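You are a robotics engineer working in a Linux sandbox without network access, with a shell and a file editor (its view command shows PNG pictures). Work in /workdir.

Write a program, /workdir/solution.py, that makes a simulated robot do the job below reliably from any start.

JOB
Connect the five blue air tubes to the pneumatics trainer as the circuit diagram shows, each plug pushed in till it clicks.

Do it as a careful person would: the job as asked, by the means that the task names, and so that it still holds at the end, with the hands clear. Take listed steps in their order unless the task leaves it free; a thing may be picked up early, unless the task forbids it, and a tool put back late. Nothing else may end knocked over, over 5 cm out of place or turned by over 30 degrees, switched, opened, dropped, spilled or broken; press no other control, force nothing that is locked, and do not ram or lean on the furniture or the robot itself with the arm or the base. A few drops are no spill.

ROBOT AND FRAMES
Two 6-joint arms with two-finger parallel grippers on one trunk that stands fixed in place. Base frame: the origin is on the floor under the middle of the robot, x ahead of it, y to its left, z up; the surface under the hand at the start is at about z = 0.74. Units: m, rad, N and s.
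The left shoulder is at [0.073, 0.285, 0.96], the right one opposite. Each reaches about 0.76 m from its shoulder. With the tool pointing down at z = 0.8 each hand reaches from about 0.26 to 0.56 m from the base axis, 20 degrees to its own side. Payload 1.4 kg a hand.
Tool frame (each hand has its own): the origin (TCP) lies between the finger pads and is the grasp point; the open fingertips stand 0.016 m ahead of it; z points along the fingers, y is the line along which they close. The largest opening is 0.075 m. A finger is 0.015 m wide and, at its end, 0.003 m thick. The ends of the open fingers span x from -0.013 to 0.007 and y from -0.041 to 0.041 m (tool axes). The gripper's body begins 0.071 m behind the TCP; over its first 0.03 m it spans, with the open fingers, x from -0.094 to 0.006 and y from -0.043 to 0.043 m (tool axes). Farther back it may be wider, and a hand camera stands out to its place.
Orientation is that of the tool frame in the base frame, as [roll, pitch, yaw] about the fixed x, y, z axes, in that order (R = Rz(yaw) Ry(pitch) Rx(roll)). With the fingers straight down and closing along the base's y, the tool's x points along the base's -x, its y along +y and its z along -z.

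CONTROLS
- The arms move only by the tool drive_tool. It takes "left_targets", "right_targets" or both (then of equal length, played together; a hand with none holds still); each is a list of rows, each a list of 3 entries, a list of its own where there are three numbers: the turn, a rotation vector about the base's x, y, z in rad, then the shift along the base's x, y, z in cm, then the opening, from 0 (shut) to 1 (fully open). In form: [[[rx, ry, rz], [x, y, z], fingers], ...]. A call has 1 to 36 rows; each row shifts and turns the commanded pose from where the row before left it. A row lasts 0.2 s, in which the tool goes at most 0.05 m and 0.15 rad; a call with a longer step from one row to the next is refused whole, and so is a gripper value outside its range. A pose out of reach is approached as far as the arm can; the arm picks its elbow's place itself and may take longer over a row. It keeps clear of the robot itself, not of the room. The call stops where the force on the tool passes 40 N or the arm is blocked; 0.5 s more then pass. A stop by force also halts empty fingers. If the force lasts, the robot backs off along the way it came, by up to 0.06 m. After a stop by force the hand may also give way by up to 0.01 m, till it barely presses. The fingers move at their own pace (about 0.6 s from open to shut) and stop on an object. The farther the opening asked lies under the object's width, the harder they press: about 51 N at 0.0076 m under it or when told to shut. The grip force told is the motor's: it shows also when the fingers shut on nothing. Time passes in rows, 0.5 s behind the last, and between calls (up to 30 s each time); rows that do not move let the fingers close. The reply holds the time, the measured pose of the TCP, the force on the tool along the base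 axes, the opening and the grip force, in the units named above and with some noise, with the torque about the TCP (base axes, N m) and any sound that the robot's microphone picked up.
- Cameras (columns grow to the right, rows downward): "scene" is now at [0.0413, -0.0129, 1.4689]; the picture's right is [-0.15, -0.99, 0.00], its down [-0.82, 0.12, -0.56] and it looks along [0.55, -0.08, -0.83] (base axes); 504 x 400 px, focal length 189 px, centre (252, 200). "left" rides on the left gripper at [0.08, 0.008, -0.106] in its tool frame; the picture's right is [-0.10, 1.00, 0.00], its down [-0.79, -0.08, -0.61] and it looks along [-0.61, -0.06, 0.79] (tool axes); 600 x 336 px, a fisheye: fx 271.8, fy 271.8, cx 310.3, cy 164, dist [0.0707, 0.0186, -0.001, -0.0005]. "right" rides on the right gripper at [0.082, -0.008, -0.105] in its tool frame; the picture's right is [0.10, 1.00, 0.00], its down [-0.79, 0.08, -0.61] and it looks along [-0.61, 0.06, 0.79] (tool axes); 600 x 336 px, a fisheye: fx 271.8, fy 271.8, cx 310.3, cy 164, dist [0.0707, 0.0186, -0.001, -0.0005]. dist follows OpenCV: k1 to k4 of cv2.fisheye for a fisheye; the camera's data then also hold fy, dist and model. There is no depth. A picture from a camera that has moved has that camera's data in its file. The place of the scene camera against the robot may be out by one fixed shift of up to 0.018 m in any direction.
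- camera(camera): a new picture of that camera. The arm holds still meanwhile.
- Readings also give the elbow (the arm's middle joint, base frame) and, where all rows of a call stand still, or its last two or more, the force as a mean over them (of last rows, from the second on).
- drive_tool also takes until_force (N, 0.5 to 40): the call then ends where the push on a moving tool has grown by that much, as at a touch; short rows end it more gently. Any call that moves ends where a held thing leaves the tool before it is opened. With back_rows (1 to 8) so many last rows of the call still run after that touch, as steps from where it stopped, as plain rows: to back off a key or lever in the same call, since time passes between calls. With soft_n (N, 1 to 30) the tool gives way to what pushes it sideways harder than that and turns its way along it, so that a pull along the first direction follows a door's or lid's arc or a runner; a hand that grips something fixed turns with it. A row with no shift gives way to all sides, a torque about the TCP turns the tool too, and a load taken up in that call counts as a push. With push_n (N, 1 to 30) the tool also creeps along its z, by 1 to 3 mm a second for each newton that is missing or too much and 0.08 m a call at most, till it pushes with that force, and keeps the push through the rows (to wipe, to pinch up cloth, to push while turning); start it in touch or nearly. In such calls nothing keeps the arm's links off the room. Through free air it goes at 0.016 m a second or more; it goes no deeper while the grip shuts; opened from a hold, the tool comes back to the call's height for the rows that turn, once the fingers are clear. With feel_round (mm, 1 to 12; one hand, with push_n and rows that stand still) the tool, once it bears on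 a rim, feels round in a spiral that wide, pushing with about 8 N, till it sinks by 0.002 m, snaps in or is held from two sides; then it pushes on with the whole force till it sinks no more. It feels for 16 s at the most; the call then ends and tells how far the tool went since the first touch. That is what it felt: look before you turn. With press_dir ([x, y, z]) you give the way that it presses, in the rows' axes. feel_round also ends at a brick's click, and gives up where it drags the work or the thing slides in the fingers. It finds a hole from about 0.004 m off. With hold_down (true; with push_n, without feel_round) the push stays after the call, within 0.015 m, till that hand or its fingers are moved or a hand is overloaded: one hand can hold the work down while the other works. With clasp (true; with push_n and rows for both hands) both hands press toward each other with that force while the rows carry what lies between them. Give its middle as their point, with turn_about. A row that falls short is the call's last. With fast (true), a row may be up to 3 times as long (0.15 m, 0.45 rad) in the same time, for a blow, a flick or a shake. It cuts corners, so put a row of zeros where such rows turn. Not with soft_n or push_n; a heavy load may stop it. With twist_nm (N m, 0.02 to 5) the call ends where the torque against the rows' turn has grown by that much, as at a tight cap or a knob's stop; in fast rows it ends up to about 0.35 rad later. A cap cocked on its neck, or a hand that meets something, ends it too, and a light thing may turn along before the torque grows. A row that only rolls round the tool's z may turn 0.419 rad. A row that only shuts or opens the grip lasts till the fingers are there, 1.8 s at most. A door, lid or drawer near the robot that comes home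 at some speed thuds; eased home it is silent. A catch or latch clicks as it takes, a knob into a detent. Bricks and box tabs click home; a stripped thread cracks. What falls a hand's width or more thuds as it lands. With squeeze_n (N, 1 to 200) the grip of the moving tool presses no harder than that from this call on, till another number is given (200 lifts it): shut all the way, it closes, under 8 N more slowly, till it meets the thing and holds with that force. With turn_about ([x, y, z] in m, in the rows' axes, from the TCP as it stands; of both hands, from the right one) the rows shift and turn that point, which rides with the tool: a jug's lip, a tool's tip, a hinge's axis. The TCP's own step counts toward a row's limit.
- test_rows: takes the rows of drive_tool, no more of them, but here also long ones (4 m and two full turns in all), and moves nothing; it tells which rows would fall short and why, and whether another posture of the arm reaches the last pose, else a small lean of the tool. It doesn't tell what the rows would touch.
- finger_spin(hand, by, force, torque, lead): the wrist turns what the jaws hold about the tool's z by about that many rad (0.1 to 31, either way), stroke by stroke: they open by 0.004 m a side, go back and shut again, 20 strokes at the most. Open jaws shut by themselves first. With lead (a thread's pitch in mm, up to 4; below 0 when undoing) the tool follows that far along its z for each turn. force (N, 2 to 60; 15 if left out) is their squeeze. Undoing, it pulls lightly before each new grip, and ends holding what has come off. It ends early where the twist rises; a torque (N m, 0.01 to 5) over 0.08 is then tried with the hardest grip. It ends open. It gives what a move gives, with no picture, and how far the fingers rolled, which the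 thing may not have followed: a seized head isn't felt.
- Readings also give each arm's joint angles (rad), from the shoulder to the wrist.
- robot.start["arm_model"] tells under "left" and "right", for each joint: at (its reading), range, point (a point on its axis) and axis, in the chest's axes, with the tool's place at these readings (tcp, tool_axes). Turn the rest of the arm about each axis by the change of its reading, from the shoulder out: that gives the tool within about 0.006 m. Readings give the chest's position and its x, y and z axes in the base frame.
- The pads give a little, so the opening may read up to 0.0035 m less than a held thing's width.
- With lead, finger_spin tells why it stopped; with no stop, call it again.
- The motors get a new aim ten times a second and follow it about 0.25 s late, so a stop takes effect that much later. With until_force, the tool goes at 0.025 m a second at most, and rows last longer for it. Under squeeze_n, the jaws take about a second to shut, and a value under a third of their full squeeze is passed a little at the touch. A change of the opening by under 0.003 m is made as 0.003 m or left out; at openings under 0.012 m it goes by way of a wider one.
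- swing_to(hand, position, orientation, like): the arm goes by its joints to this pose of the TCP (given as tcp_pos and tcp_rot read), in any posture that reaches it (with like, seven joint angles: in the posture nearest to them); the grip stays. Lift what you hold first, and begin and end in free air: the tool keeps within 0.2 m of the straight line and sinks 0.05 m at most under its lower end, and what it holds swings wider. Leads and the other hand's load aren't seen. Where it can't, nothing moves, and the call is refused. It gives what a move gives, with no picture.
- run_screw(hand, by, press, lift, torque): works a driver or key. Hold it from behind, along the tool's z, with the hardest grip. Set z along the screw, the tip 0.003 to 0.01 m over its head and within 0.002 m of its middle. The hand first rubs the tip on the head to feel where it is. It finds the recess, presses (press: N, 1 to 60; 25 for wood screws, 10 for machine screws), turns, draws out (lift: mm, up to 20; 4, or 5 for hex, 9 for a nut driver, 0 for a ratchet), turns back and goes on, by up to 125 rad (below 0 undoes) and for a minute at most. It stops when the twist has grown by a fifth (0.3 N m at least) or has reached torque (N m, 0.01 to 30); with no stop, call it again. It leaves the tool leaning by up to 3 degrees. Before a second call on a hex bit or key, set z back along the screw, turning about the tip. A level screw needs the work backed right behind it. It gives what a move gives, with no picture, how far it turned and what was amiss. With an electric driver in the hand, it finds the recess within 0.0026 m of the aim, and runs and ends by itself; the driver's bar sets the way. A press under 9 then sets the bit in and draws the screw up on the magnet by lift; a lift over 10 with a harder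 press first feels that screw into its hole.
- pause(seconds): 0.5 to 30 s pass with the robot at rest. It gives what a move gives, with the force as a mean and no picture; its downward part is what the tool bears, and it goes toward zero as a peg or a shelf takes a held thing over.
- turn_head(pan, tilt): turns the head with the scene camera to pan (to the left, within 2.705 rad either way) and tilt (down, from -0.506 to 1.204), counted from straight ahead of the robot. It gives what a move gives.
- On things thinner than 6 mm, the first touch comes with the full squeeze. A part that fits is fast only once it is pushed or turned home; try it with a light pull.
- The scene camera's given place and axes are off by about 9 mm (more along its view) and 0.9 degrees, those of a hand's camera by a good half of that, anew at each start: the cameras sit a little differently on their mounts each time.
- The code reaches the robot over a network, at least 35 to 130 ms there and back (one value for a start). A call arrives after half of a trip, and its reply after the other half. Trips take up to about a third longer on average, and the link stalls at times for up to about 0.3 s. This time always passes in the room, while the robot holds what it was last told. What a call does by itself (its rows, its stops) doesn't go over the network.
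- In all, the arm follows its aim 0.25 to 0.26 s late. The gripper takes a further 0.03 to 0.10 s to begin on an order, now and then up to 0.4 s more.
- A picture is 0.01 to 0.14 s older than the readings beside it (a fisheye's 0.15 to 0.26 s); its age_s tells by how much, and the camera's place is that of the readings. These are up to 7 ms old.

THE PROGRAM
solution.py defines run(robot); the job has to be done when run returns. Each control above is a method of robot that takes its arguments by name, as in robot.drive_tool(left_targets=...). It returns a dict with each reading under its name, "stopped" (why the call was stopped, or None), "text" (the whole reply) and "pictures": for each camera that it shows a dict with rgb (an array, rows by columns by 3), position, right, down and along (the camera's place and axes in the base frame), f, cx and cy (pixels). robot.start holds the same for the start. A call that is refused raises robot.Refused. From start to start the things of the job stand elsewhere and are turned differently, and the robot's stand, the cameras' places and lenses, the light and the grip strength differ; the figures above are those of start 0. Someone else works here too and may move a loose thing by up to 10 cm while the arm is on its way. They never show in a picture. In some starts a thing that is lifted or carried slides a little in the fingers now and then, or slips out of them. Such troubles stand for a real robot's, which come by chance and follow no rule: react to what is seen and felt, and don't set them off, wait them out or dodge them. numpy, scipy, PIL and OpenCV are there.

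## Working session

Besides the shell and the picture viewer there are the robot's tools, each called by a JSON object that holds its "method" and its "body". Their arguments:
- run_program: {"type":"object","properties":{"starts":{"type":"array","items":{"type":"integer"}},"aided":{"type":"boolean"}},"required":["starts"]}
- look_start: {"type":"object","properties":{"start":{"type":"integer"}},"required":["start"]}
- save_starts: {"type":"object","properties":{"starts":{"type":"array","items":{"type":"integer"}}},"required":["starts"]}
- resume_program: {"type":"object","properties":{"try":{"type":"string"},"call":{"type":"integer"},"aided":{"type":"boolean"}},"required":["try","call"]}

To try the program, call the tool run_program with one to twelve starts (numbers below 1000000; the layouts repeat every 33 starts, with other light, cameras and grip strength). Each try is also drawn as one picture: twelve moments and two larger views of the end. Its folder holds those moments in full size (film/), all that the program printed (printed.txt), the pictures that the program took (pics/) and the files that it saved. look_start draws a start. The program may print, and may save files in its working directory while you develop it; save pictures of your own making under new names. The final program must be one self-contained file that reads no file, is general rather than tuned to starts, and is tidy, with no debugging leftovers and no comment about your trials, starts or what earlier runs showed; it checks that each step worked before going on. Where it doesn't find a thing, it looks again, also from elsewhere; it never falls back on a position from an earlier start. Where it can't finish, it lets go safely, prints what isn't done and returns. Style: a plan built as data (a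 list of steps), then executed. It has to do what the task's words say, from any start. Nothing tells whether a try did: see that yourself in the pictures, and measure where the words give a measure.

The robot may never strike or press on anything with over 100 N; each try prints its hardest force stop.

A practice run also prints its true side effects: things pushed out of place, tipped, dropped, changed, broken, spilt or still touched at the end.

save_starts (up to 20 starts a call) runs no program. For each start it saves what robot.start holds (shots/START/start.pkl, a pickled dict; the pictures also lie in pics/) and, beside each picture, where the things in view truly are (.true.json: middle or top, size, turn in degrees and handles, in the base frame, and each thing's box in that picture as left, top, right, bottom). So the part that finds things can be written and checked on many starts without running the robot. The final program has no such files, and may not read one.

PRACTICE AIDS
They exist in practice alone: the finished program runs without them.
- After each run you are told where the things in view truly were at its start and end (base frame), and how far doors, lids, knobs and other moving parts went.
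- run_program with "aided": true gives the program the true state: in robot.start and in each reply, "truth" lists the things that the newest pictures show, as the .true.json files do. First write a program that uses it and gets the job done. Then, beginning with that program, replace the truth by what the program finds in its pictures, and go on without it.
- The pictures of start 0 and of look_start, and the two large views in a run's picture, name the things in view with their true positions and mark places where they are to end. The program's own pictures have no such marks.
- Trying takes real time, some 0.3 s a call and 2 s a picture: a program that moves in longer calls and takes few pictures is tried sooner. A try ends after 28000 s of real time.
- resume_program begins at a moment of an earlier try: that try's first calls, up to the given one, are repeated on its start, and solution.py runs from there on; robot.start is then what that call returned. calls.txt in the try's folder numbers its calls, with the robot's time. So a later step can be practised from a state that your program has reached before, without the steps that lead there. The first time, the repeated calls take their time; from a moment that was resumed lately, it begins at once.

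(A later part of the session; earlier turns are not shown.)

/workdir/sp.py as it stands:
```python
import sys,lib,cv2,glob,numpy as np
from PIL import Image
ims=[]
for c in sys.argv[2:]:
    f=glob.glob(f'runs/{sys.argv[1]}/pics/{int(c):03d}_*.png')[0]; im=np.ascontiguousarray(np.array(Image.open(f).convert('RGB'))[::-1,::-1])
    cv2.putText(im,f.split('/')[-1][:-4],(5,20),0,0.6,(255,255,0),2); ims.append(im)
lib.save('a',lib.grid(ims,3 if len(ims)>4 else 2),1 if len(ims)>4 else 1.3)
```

{"method": "run_program", "body": {"starts": [1650,1653,1656,1659,1662,1665,1668,1671,1674,1677,1680]}}

```text
start 1650: the program ran to its end; ended at 931 s after 661 calls; force stops 0; side effects: none; picture: runs/076_start1650/film.png
truly, at the start (base frame, m): blue air tube middle [0.329, 0.242, 0.744]; tube plug middle [0.438, 0.276, 0.746], turned -94.0 degrees; tube plug middle [0.432, 0.193, 0.746], turned -94.0 degrees; blue air tube middle [0.337, 0.069, 0.745]; tube plug middle [0.452, 0.058, 0.746], turned -116.0 degrees; tube plug middle [0.41, -0.017, 0.747], turned -117.0 degrees; blue air tube middle [0.417, -0.031, 0.744]; tube plug middle [0.522, 0.014, 0.746], turned -88.0 degrees; tube plug middle [0.524, -0.07, 0.746], turned -88.0 degrees; blue air tube middle [0.402, -0.141, 0.744]; tube plug middle [0.514, -0.117, 0.746], turned -100.0 degrees; tube plug middle [0.5, -0.2, 0.746], turned -100.0 degrees; blue air tube middle [0.391, -0.369, 0.744]; tube plug middle [0.504, -0.36, 0.746], turned -107.0 degrees; tube plug middle [0.48, -0.44, 0.746], turned -107.0 degrees
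truly, at the end (base frame, m): blue air tube middle [0.424, 0.165, 0.767]; tube plug middle [0.529, 0.205, 0.785], turned -91.0 degrees; tube plug middle [0.529, 0.125, 0.784], turned -90.0 degrees; blue air tube middle [0.424, -0.002, 0.767]; tube plug middle [0.529, 0.035, 0.785], turned -90.0 degrees; tube plug middle [0.529, -0.038, 0.785], turned -90.0 degrees; blue air tube middle [0.438, -0.038, 0.772]; tube plug middle [0.529, 0.08, 0.785], turned -89.0 degrees; tube plug middle [0.529, -0.152, 0.785], turned -91.0 degrees; blue air tube middle [0.431, -0.175, 0.765]; tube plug middle [0.529, -0.083, 0.784], turned -89.0 degrees; tube plug middle [0.528, -0.268, 0.784], turned -90.0 degrees; blue air tube middle [0.432, -0.294, 0.769]; tube plug middle [0.529, -0.198, 0.785], turned -89.0 degrees; tube plug middle [0.529, -0.392, 0.785], turned -91.0 degrees
All five tubes are connected.

start 1653: the program ran to its end; ended at 1313 s after 912 calls; force stops 0; side effects: none; picture: runs/076_start1653/film.png
truly, at the start (base frame, m): blue air tube middle [0.392, 0.38, 0.744]; tube plug middle [0.506, 0.379, 0.746], turned -112.0 degrees; tube plug middle [0.474, 0.301, 0.746], turned -112.0 degrees; blue air tube middle [0.26, 0.044, 0.743]; tube plug middle [0.368, 0.078, 0.746], turned -94.0 degrees; tube plug middle [0.363, -0.005, 0.746], turned -94.0 degrees; blue air tube middle [0.409, -0.044, 0.754]; tube plug middle [0.503, 0.022, 0.746], turned -82.0 degrees; tube plug middle [0.516, -0.061, 0.746], turned -81.0 degrees; blue air tube middle [0.326, -0.082, 0.744]; tube plug middle [0.44, -0.075, 0.746], turned -108.0 degrees; tube plug middle [0.413, -0.155, 0.746], turned -108.0 degrees; blue air tube middle [0.35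, -0.301, 0.744]; tube plug middle [0.448, -0.242, 0.746], turned -81.0 degrees; tube plug middle [0.461, -0.325, 0.746], turned -81.0 degrees; teal t-shirt middle [0.448, -0.791, 0.77], its own corners (two of the hem, then the upper outer ends) [[0.37, -0.77, 0.742], [0.437, -0.819, 0.744], [0.436, -0.876, 0.741], [0.393, -0.701, 0.741]], the middle of its top edge [0.546, -0.815, 0.749], 17% lying open
truly, at the end (base frame, m): blue air tube middle [0.424, 0.267, 0.766]; tube plug middle [0.529, 0.305, 0.784], turned -92.0 degrees; tube plug middle [0.529, 0.225, 0.785], turned -91.0 degrees; blue air tube middle [0.425, 0.101, 0.764]; tube plug middle [0.529, 0.135, 0.784], turned -91.0 degrees; tube plug middle [0.528, 0.063, 0.784], turned -90.0 degrees; blue air tube middle [0.451, 0.069, 0.798]; tube plug middle [0.529, 0.18, 0.785], turned -90.0 degrees; tube plug middle [0.529, -0.052, 0.785], turned -92.0 degrees; blue air tube middle [0.431, -0.076, 0.764]; tube plug middle [0.529, 0.017, 0.784], turned -89.0 degrees; tube plug middle [0.529, -0.168, 0.785], turned -91.0 degrees; blue air tube middle [0.431, -0.194, 0.768]; tube plug middle [0.528, -0.098, 0.784], turned -88.0 degrees; tube plug middle [0.528, -0.292, 0.784], turned -91.0 degrees
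While connecting yellow OUT to cylinder A: the plug does not go into yellow OUT
All five tubes are connected.

start 1656: the program ran to its end; ended at 972 s after 695 calls; force stops 0; side effects: none; picture: runs/076_start1656/film.png
truly, at the start (base frame, m): blue air tube middle [0.319, 0.326, 0.744]; tube plug middle [0.429, 0.357, 0.746], turned -96.0 degrees; tube plug middle [0.419, 0.273, 0.746], turned -96.0 degrees; blue air tube middle [0.375, 0.234, 0.744]; tube plug middle [0.493, 0.255, 0.746], turned -109.0 degrees; tube plug middle [0.465, 0.176, 0.746], turned -109.0 degrees; blue air tube middle [0.377, 0.047, 0.744]; tube plug middle [0.489, 0.069, 0.746], turned -100.0 degrees; tube plug middle [0.474, -0.013, 0.746], turned -100.0 degrees; blue air tube middle [0.365, -0.137, 0.744]; tube plug middle [0.463, -0.08, 0.746], turned -80.0 degrees; tube plug middle [0.477, -0.159, 0.746], turned -81.0 degrees; blue air tube middle [0.287, -0.184, 0.746]; tube plug middle [0.365, -0.252, 0.747], turned -151.0 degrees; tube plug middle [0.354, -0.266, 0.746], turned -122.0 degrees
truly, at the end (base frame, m): blue air tube middle [0.425, 0.316, 0.765]; tube plug middle [0.529, 0.355, 0.784], turned -90.0 degrees; tube plug middle [0.529, 0.275, 0.784], turned -90.0 degrees; blue air tube middle [0.427, 0.132, 0.764]; tube plug middle [0.529, 0.185, 0.784], turned -91.0 degrees; tube plug middle [0.528, 0.112, 0.784], turned -90.0 degrees; blue air tube middle [0.437, 0.113, 0.771]; tube plug middle [0.529, 0.229, 0.785], turned -88.0 degrees; tube plug middle [0.528, -0.002, 0.784], turned -92.0 degrees; blue air tube middle [0.43, -0.025, 0.77]; tube plug middle [0.529, 0.067, 0.785], turned -89.0 degrees; tube plug middle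 [0.529, -0.118, 0.785], turned -90.0 degrees; blue air tube middle [0.431, -0.145, 0.77]; tube plug middle [0.529, -0.048, 0.784], turned -89.0 degrees; tube plug middle [0.529, -0.242, 0.785], turned -91.0 degrees; teal t-shirt middle [0.448, -0.741, 0.77], its own corners (two of the hem, then the upper outer ends) [[0.37, -0.72, 0.742], [0.437, -0.769, 0.744], [0.436, -0.826, 0.741], [0.393, -0.651, 0.741]], the middle of its top edge [0.546, -0.765, 0.749], 17% lying open
All five tubes are connected.

start 1659: the program ran to its end; ended at 927 s after 663 calls; force stops 0; side effects: none; picture: runs/076_start1659/film.png
truly, at the start (base frame, m): blue air tube middle [0.314, 0.141, 0.746]; tube plug middle [0.405, 0.208, 0.746], turned -76.0 degrees; tube plug middle [0.428, 0.129, 0.746], turned -74.0 degrees; blue air tube middle [0.383, 0.108, 0.744]; tube plug middle [0.493, 0.13, 0.746], turned -101.0 degrees; tube plug middle [0.481, 0.047, 0.746], turned -101.0 degrees; blue air tube middle [0.343, -0.06, 0.744]; tube plug middle [0.42, 0.024, 0.746], turned -64.0 degrees; tube plug middle [0.457, -0.051, 0.746], turned -64.0 degrees; blue air tube middle [0.347, -0.177, 0.744]; tube plug middle [0.462, -0.177, 0.746], turned -112.0 degrees; tube plug middle [0.43, -0.255, 0.746], turned -112.0 degrees; blue air tube middle [0.371, -0.407, 0.744]; tube plug middle [0.452, -0.327, 0.746], turned -67.0 degrees; tube plug middle [0.485, -0.404, 0.746], turned -67.0 degrees
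truly, at the end (base frame, m): blue air tube middle [0.424, 0.216, 0.768]; tube plug middle [0.529, 0.255, 0.785], turned -90.0 degrees; tube plug middle [0.529, 0.175, 0.785], turned -90.0 degrees; blue air tube middle [0.425, 0.048, 0.765]; tube plug middle [0.529, 0.085, 0.785], turned -90.0 degrees; tube plug middle [0.529, 0.012, 0.785], turned -89.0 degrees; blue air tube middle [0.438, 0.012, 0.769]; tube plug middle [0.529, 0.129, 0.785], turned -88.0 degrees; tube plug middle [0.529, -0.102, 0.785], turned -91.0 degrees; blue air tube middle [0.43, -0.125, 0.77]; tube plug middle [0.529, -0.033, 0.785], turned -89.0 degrees; tube plug middle [0.529, -0.218, 0.785], turned -91.0 degrees; blue air tube middle [0.431, -0.244, 0.772]; tube plug middle [0.529, -0.148, 0.785], turned -89.0 degrees; tube plug middle [0.529, -0.342, 0.785], turned -91.0 degrees
All five tubes are connected.

start 1662: the program ran to its end; ended at 891 s after 668 calls; force stops 0; side effects: none; picture: runs/076_start1662/film.png
truly, at the start (base frame, m): blue air tube middle [0.405, 0.331, 0.744]; tube plug middle [0.518, 0.314, 0.746], turned -120.0 degrees; tube plug middle [0.476, 0.242, 0.746], turned -120.0 degrees; blue air tube middle [0.397, 0.036, 0.744]; tube plug middle [0.499, 0.09, 0.746], turned -83.0 degrees; tube plug middle [0.506, 0.005, 0.746], turned -83.0 degrees; blue air tube middle [0.408, -0.007, 0.745]; tube plug middle [0.513, 0.035, 0.746], turned -90.0 degrees; tube plug middle [0.514, -0.036, 0.746], turned -82.0 degrees; blue air tube middle [0.333, -0.188, 0.744]; tube plug middle [0.414, -0.108, 0.746], turned -67.0 degrees; tube plug middle [0.447, -0.185, 0.746], turned -67.0 degrees; blue air tube middle [0.362, -0.361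, 0.744]; tube plug middle [0.455, -0.295, 0.746], turned -76.0 degrees; tube plug middle [0.475, -0.376, 0.746], turned -76.0 degrees; circuit diagram middle [0.712, -0.113, 0.873], turned -88.0 degrees
truly, at the end (base frame, m): blue air tube middle [0.424, 0.265, 0.767]; tube plug middle [0.529, 0.305, 0.785], turned -91.0 degrees; tube plug middle [0.529, 0.225, 0.784], turned -90.0 degrees; blue air tube middle [0.425, 0.099, 0.763]; tube plug middle [0.529, 0.135, 0.784], turned -90.0 degrees; tube plug middle [0.529, 0.062, 0.784], turned -90.0 degrees; blue air tube middle [0.437, 0.063, 0.771]; tube plug middle [0.529, 0.179, 0.785], turned -88.0 degrees; tube plug middle [0.529, -0.052, 0.785], turned -92.0 degrees; blue air tube middle [0.43, -0.074, 0.769]; tube plug middle [0.529, 0.017, 0.785], turned -89.0 degrees; tube plug middle [0.529, -0.168, 0.785], turned -91.0 degrees; blue air tube middle [0.431, -0.194, 0.769]; tube plug middle [0.529, -0.098, 0.785], turned -89.0 degrees; tube plug middle [0.528, -0.292, 0.784], turned -91.0 degrees
All five tubes are connected.

start 1665: the program ran to its end; ended at 920 s after 673 calls; force stops 0; side effects: none; picture: runs/076_start1665/film.png
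truly, at the start (base frame, m): blue air tube middle [0.355, 0.235, 0.744]; tube plug middle [0.41, 0.334, 0.746], turned -52.0 degrees; tube plug middle [0.466, 0.267, 0.746], turned -52.0 degrees; blue air tube middle [0.353, 0.188, 0.748]; tube plug middle [0.456, 0.139, 0.747], turned -137.0 degrees; tube plug middle [0.401, 0.088, 0.746], turned -132.0 degrees; blue air tube middle [0.399, 0.015, 0.744]; tube plug middle [0.496, 0.075, 0.746], turned -80.0 degrees; tube plug middle [0.51, -0.008, 0.746], turned -80.0 degrees; blue air tube middle [0.35, -0.172, 0.748]; tube plug middle [0.433, -0.093, 0.746], turned -67.0 degrees; tube plug middle [0.459, -0.164, 0.746], turned -63.0 degrees; blue air tube middle [0.357, -0.165, 0.746]; tube plug middle [0.467, -0.143, 0.747], turned -100.0 degrees; tube plug middle [0.456, -0.222, 0.746], turned -99.0 degrees; teal t-shirt middle [0.448, -0.79, 0.77], its own corners (two of the hem, then the upper outer ends) [[0.371, -0.769, 0.742], [0.437, -0.819, 0.744], [0.436, -0.876, 0.741], [0.393, -0.701, 0.741]], the middle of its top edge [0.547, -0.815, 0.749], 17% lying open
truly, at the end (base frame, m): blue air tube middle [0.424, 0.265, 0.77]; tube plug middle [0.529, 0.305, 0.785], turned -90.0 degrees; tube plug middle [0.529, 0.225, 0.785], turned -90.0 degrees; blue air tube middle [0.425, 0.099, 0.764]; tube plug middle [0.529, 0.135, 0.785], turned -91.0 degrees; tube plug middle [0.529, 0.062, 0.785], turned -90.0 degrees; blue air tube middle [0.438, 0.065, 0.772]; tube plug middle [0.529, 0.18, 0.785], turned -89.0 degrees; tube plug middle [0.529, -0.052, 0.785], turned -91.0 degrees; blue air tube middle [0.431, -0.077, 0.77]; tube plug middle [0.529, 0.017, 0.785], turned -89.0 degrees; tube plug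 middle [0.529, -0.168, 0.785], turned -91.0 degrees; blue air tube middle [0.431, -0.195, 0.773]; tube plug middle [0.529, -0.098, 0.785], turned -90.0 degrees; tube plug middle [0.529, -0.292, 0.785], turned -90.0 degrees
All five tubes are connected.

start 1668: the program ran to its end; ended at 895 s after 659 calls; force stops 0; side effects: none; picture: runs/076_start1668/film.png
truly, at the start (base frame, m): blue air tube middle [0.258, 0.247, 0.743]; tube plug middle [0.36, 0.299, 0.746], turned -84.0 degrees; tube plug middle [0.368, 0.216, 0.746], turned -84.0 degrees; blue air tube middle [0.332, 0.042, 0.744]; tube plug middle [0.434, 0.088, 0.746], turned -88.0 degrees; tube plug middle [0.442, 0.008, 0.746], turned -87.0 degrees; blue air tube middle [0.381, -0.06, 0.744]; tube plug middle [0.497, -0.071, 0.746], turned -119.0 degrees; tube plug middle [0.448, -0.158, 0.746], turned -124.0 degrees; blue air tube middle [0.379, -0.167, 0.746]; tube plug middle [0.466, -0.084, 0.747], turned -68.0 degrees; tube plug middle [0.496, -0.198, 0.746], turned -83.0 degrees; blue air tube middle [0.313, -0.316, 0.744]; tube plug middle [0.421, -0.28, 0.746], turned -93.0 degrees; tube plug middle [0.417, -0.364, 0.746], turned -93.0 degrees; teal t-shirt middle [0.448, -0.791, 0.77], its own corners (two of the hem, then the upper outer ends) [[0.37, -0.77, 0.742], [0.437, -0.819, 0.744], [0.436, -0.876, 0.741], [0.393, -0.701, 0.741]], the middle of its top edge [0.546, -0.815, 0.749], 17% lying open
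truly, at the end (base frame, m): blue air tube middle [0.424, 0.265, 0.769]; tube plug middle [0.529, 0.305, 0.785], turned -90.0 degrees; tube plug middle [0.529, 0.225, 0.785], turned -90.0 degrees; blue air tube middle [0.425, 0.098, 0.764]; tube plug middle [0.529, 0.135, 0.785], turned -90.0 degrees; tube plug middle [0.529, 0.062, 0.784], turned -90.0 degrees; blue air tube middle [0.437, 0.062, 0.773]; tube plug middle [0.529, 0.179, 0.785], turned -88.0 degrees; tube plug middle [0.529, -0.052, 0.785], turned -91.0 degrees; blue air tube middle [0.43, -0.075, 0.772]; tube plug middle [0.529, 0.017, 0.785], turned -89.0 degrees; tube plug middle [0.529, -0.168, 0.785], turned -90.0 degrees; blue air tube middle [0.431, -0.194, 0.772]; tube plug middle [0.529, -0.098, 0.785], turned -89.0 degrees; tube plug middle [0.529, -0.292, 0.785], turned -90.0 degrees
All five tubes are connected.

start 1671: the program ran to its end; ended at 1095 s after 758 calls; force stops 0; side effects: none; picture: runs/076_start1671/film.png
truly, at the start (base frame, m): blue air tube middle [0.408, 0.312, 0.744]; tube plug middle [0.499, 0.382, 0.746], turned -74.0 degrees; tube plug middle [0.522, 0.301, 0.746], turned -74.0 degrees; blue air tube middle [0.399, 0.161, 0.744]; tube plug middle [0.51, 0.19, 0.746], turned -97.0 degrees; tube plug middle [0.5, 0.107, 0.746], turned -96.0 degrees; blue air tube middle [0.356, 0.003, 0.744]; tube plug middle [0.464, 0.041, 0.746], turned -93.0 degrees; tube plug middle [0.46, -0.046, 0.746], turned -94.0 degrees; blue air tube middle [0.312, 0.004, 0.746]; tube plug middle [0.42, -0.02, 0.746], turned -125.0 degrees; tube plug middle [0.385, -0.083, 0.746], turned -119.0 degrees; blue air tube middle [0.412, -0.256, 0.744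]; tube plug middle [0.515, -0.207, 0.746], turned -86.0 degrees; tube plug middle [0.521, -0.291, 0.746], turned -86.0 degrees
truly, at the end (base frame, m): blue air tube middle [0.425, 0.262, 0.765]; tube plug middle [0.529, 0.304, 0.784], turned -90.0 degrees; tube plug middle [0.529, 0.224, 0.784], turned -89.0 degrees; blue air tube middle [0.425, 0.097, 0.763]; tube plug middle [0.529, 0.135, 0.784], turned -89.0 degrees; tube plug middle [0.528, 0.062, 0.784], turned -88.0 degrees; blue air tube middle [0.431, -0.076, 0.767]; tube plug middle [0.529, 0.017, 0.785], turned -88.0 degrees; tube plug middle [0.528, -0.168, 0.784], turned -91.0 degrees; blue air tube middle [0.448, 0.071, 0.773]; tube plug middle [0.529, 0.179, 0.785], turned -88.0 degrees; tube plug middle [0.529, -0.052, 0.784], turned -91.0 degrees; blue air tube middle [0.431, -0.194, 0.769]; tube plug middle [0.528, -0.098, 0.784], turned -89.0 degrees; tube plug middle [0.528, -0.292, 0.784], turned -91.0 degrees
All five tubes are connected.

start 1674: the program ran to its end; ended at 1020 s after 714 calls; force stops 0; side effects: none; picture: runs/076_start1674/film.png
truly, at the start (base frame, m): blue air tube middle [0.295, 0.232, 0.744]; tube plug middle [0.364, 0.323, 0.746], turned -59.0 degrees; tube plug middle [0.408, 0.251, 0.746], turned -59.0 degrees; blue air tube middle [0.393, 0.006, 0.745]; tube plug middle [0.473, 0.079, 0.746], turned -63.0 degrees; tube plug middle [0.511, 0.005, 0.746], turned -63.0 degrees; blue air tube middle [0.329, -0.019, 0.752]; tube plug middle [0.427, 0.041, 0.746], turned -82.0 degrees; tube plug middle [0.439, -0.042, 0.746], turned -82.0 degrees; blue air tube middle [0.282, 0.021, 0.743]; tube plug middle [0.394, -0.001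, 0.746], turned -123.0 degrees; tube plug middle [0.349, -0.071, 0.746], turned -123.0 degrees; blue air tube middle [0.325, -0.151, 0.744]; tube plug middle [0.439, -0.15, 0.746], turned -111.0 degrees; tube plug middle [0.409, -0.229, 0.746], turned -111.0 degrees
truly, at the end (base frame, m): blue air tube middle [0.424, 0.264, 0.766]; tube plug middle [0.529, 0.305, 0.784], turned -90.0 degrees; tube plug middle [0.529, 0.225, 0.784], turned -90.0 degrees; blue air tube middle [0.426, 0.111, 0.764]; tube plug middle [0.529, 0.135, 0.784], turned -90.0 degrees; tube plug middle [0.529, 0.062, 0.784], turned -90.0 degrees; blue air tube middle [0.438, 0.061, 0.771]; tube plug middle [0.529, 0.179, 0.784], turned -88.0 degrees; tube plug middle [0.529, -0.052, 0.785], turned -91.0 degrees; blue air tube middle [0.43, -0.075, 0.771]; tube plug middle [0.529, 0.017, 0.785], turned -89.0 degrees; tube plug middle [0.529, -0.168, 0.785], turned -91.0 degrees; blue air tube middle [0.431, -0.195, 0.773]; tube plug middle [0.529, -0.098, 0.785], turned -89.0 degrees; tube plug middle [0.529, -0.292, 0.785], turned -91.0 degrees
All five tubes are connected.

start 1677: the program ran to its end; ended at 1048 s after 781 calls; force stops 0; side effects: none; picture: runs/076_start1677/film.png
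truly, at the start (base frame, m): blue air tube middle [0.37, 0.444, 0.744]; tube plug middle [0.479, 0.478, 0.746], turned -94.0 degrees; tube plug middle [0.473, 0.394, 0.746], turned -94.0 degrees; blue air tube middle [0.299, 0.206, 0.744]; tube plug middle [0.392, 0.273, 0.746], turned -75.0 degrees; tube plug middle [0.413, 0.192, 0.746], turned -75.0 degrees; blue air tube middle [0.41, 0.225, 0.748]; tube plug middle [0.522, 0.222, 0.746], turned -113.0 degrees; tube plug middle [0.49, 0.145, 0.746], turned -113.0 degrees; blue air tube middle [0.328, 0.065, 0.744]; tube plug middle [0.431, 0.114, 0.746], turned -86.0 degrees; tube plug middle [0.437, 0.03, 0.746], turned -86.0 degrees; blue air tube middle [0.382, -0.226, 0.744]; tube plug middle [0.495, -0.211, 0.746], turned -104.0 degrees; tube plug middle [0.475, -0.293, 0.746], turned -104.0 degrees
truly, at the end (base frame, m): blue air tube middle [0.425, 0.365, 0.765]; tube plug middle [0.529, 0.405, 0.784], turned -92.0 degrees; tube plug middle [0.529, 0.325, 0.785], turned -90.0 degrees; blue air tube middle [0.448, 0.17, 0.774]; tube plug middle [0.529, 0.279, 0.785], turned -89.0 degrees; tube plug middle [0.529, 0.047, 0.785], turned -90.0 degrees; blue air tube middle [0.427, 0.198, 0.764]; tube plug middle [0.529, 0.235, 0.784], turned -91.0 degrees; tube plug middle [0.529, 0.162, 0.784], turned -90.0 degrees; blue air tube middle [0.431, 0.025, 0.77]; tube plug middle [0.529, 0.117, 0.785], turned -90.0 degrees; tube plug middle [0.529, -0.068, 0.785], turned -91.0 degrees; blue air tube middle [0.431, -0.095, 0.77]; tube plug middle [0.529, 0.002, 0.784], turned -89.0 degrees; tube plug middle [0.528, -0.192, 0.784], turned -91.0 degrees; teal t-shirt middle [0.448, -0.691, 0.77], its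 own corners (two of the hem, then the upper outer ends) [[0.37, -0.67, 0.742], [0.437, -0.719, 0.744], [0.436, -0.776, 0.741], [0.393, -0.601, 0.741]], the middle of its top edge [0.546, -0.715, 0.749], 17% lying open
While connecting valve 2 to green IN: the tube is caught
All five tubes are connected.

start 1680: the program ran to its end; ended at 1185 s after 842 calls; force stops 0; side effects: none; picture: runs/076_start1680/film.png
truly, at the start (base frame, m): blue air tube middle [0.404, 0.299, 0.744]; tube plug middle [0.513, 0.333, 0.746], turned -94.0 degrees; tube plug middle [0.507, 0.249, 0.746], turned -94.0 degrees; blue air tube middle [0.361, 0.112, 0.748]; tube plug middle [0.446, 0.182, 0.747], turned -70.0 degrees; tube plug middle [0.468, 0.134, 0.747], turned -58.0 degrees; blue air tube middle [0.416, 0.123, 0.744]; tube plug middle [0.525, 0.155, 0.746], turned -97.0 degrees; tube plug middle [0.519, 0.07, 0.746], turned -96.0 degrees; blue air tube middle [0.344, -0.124, 0.744]; tube plug middle [0.458, -0.12, 0.746], turned -109.0 degrees; tube plug middle [0.43, -0.199, 0.746], turned -109.0 degrees; blue air tube middle [0.295, -0.311, 0.744]; tube plug middle [0.369, -0.224, 0.746], turned -62.0 degrees; tube plug middle [0.409, -0.298, 0.746], turned -62.0 degrees; circuit diagram middle [0.705, -0.13, 0.873], turned -92.0 degrees
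truly, at the end (base frame, m): blue air tube middle [0.424, 0.266, 0.766]; tube plug middle [0.529, 0.305, 0.784], turned -92.0 degrees; tube plug middle [0.529, 0.225, 0.784], turned -90.0 degrees; blue air tube middle [0.425, 0.099, 0.763]; tube plug middle [0.529, 0.135, 0.784], turned -91.0 degrees; tube plug middle [0.528, 0.062, 0.784], turned -90.0 degrees; blue air tube middle [0.431, -0.077, 0.77]; tube plug middle [0.529, 0.017, 0.785], turned -90.0 degrees; tube plug middle [0.529, -0.168, 0.785], turned -90.0 degrees; blue air tube middle [0.437, 0.064, 0.771]; tube plug middle [0.529, 0.179, 0.785], turned -88.0 degrees; tube plug middle [0.528, -0.052, 0.785], turned -92.0 degrees; blue air tube middle [0.431, -0.195, 0.771]; tube plug middle [0.529, -0.098, 0.785], turned -89.0 degrees; tube plug middle [0.529, -0.292, 0.785], turned -90.0 degrees
While connecting yellow OUT to cylinder A: the fingers did not close on the plug
While connecting yellow OUT to cylinder A: the tube is caught
All five tubes are connected.
```

```bash
cd /workdir && R=runs/076_start1653; ls $R/pics/*.png | sed 's/.*\///; s/.png//' | sort -n | tail -n +4 > /tmp/a; grep camera $R/calls.txt | cut -d' ' -f1-2 | paste -d: /tmp/a - | awk -F'[: ]' '$3>470 && $3<900 {printf "%s:%d ", $1,$3}'; echo; tail -3 /tmp/a | tr '\n' ' '
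```

```text
370_left:479 372_left:482 374_left:485 387_left:499 392_left:504 414_right:533 416_right:536 418_right:538 420_right:540 423_right:550 435_right:562 440_right:567 450_right:581 452_right:583 454_right:586 456_right:588 461_left:602 463_left:604 465_left:610 482_right:633 484_right:636 486_right:638 488_right:640 492_left:655 494_left:657 498_left:663 514_right:687 516_right:689 518_right:691 520_right:694 524_right:703 537_right:716 542_right:722 576_right:761 581_right:767 607_right:797 612_right:802 642_right:841 644_right:843 646_right:846 648_right:848 651_right:858 665_right:872 670_right:877 680_right:892 682_right:894 684_right:897 686_right:899 
968_left 970_left 972_left 
```

```bash
cd /workdir && python3 sp.py 076_start1653 524 537 542 576 581 612 665 670 972
```

```text
(no output)
```

View /workdir/v/a.png

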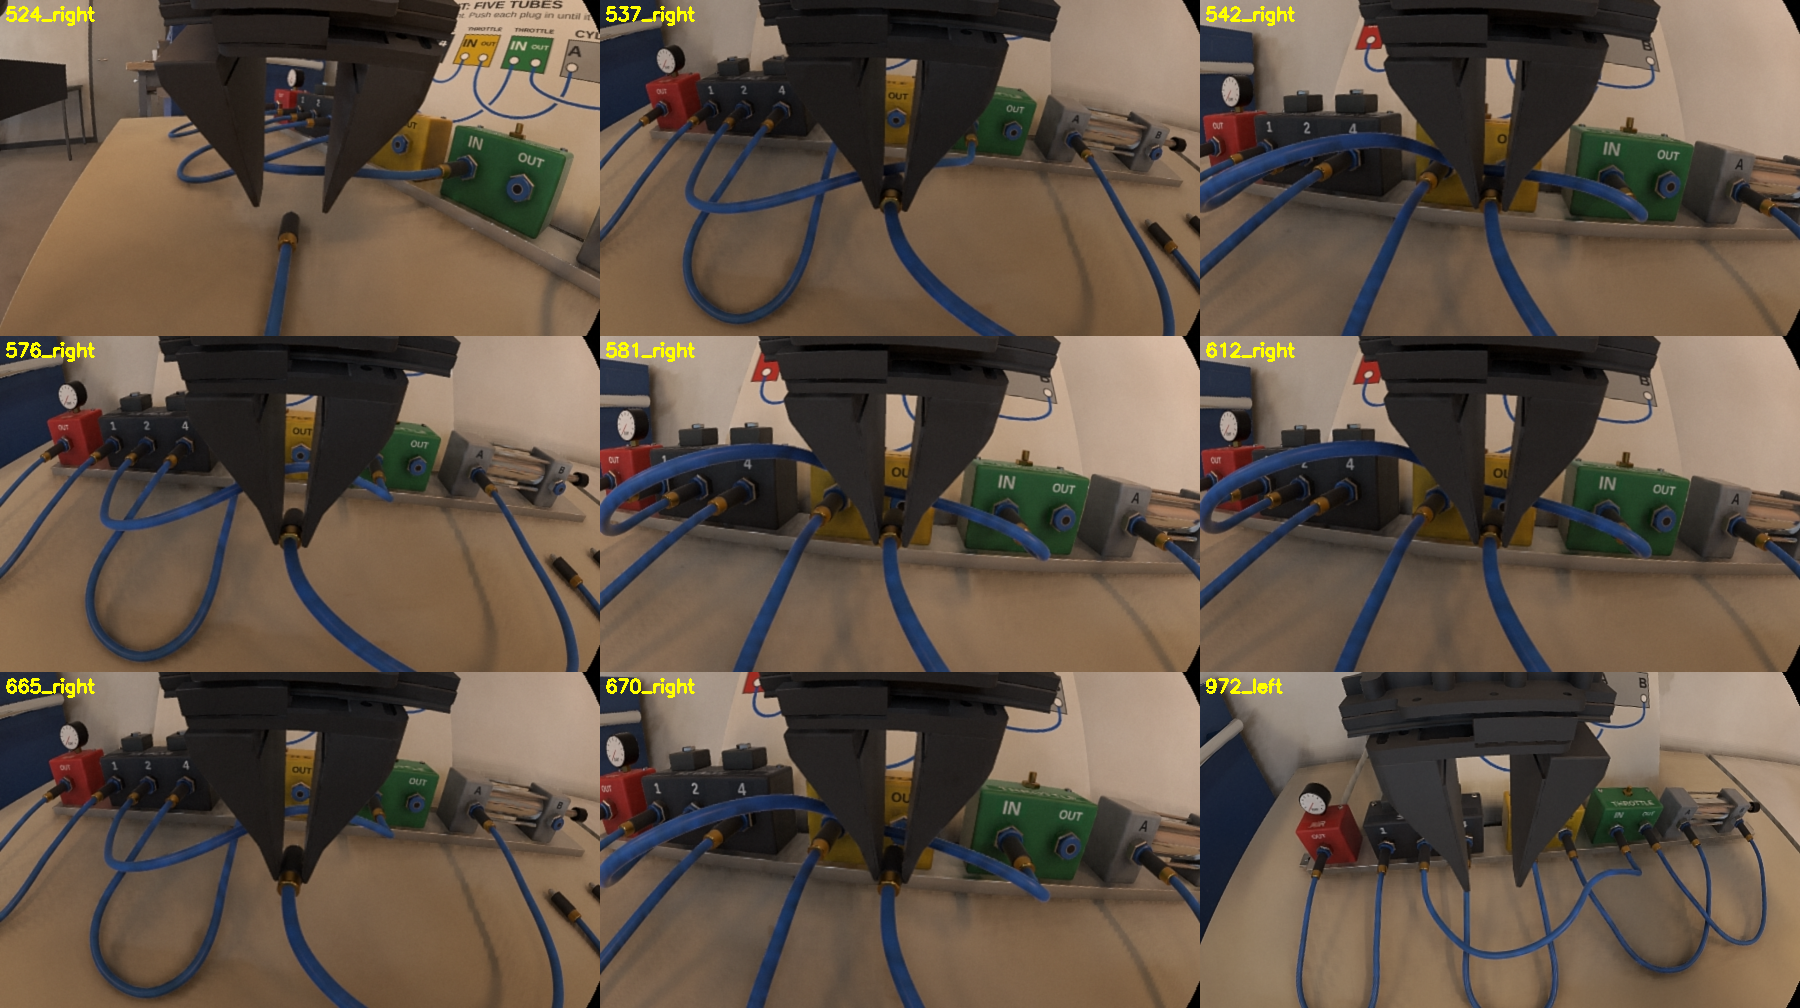

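```bash
cd /workdir && cmp solution.py runs/076_start1680/solution.py && echo "solution.py is the tested file"; grep -c debug solution.py; python3 -c "import ast;ast.parse(open('solution.py').read());print('parses')"
```

```text
solution.py is the tested file
0
parses
```

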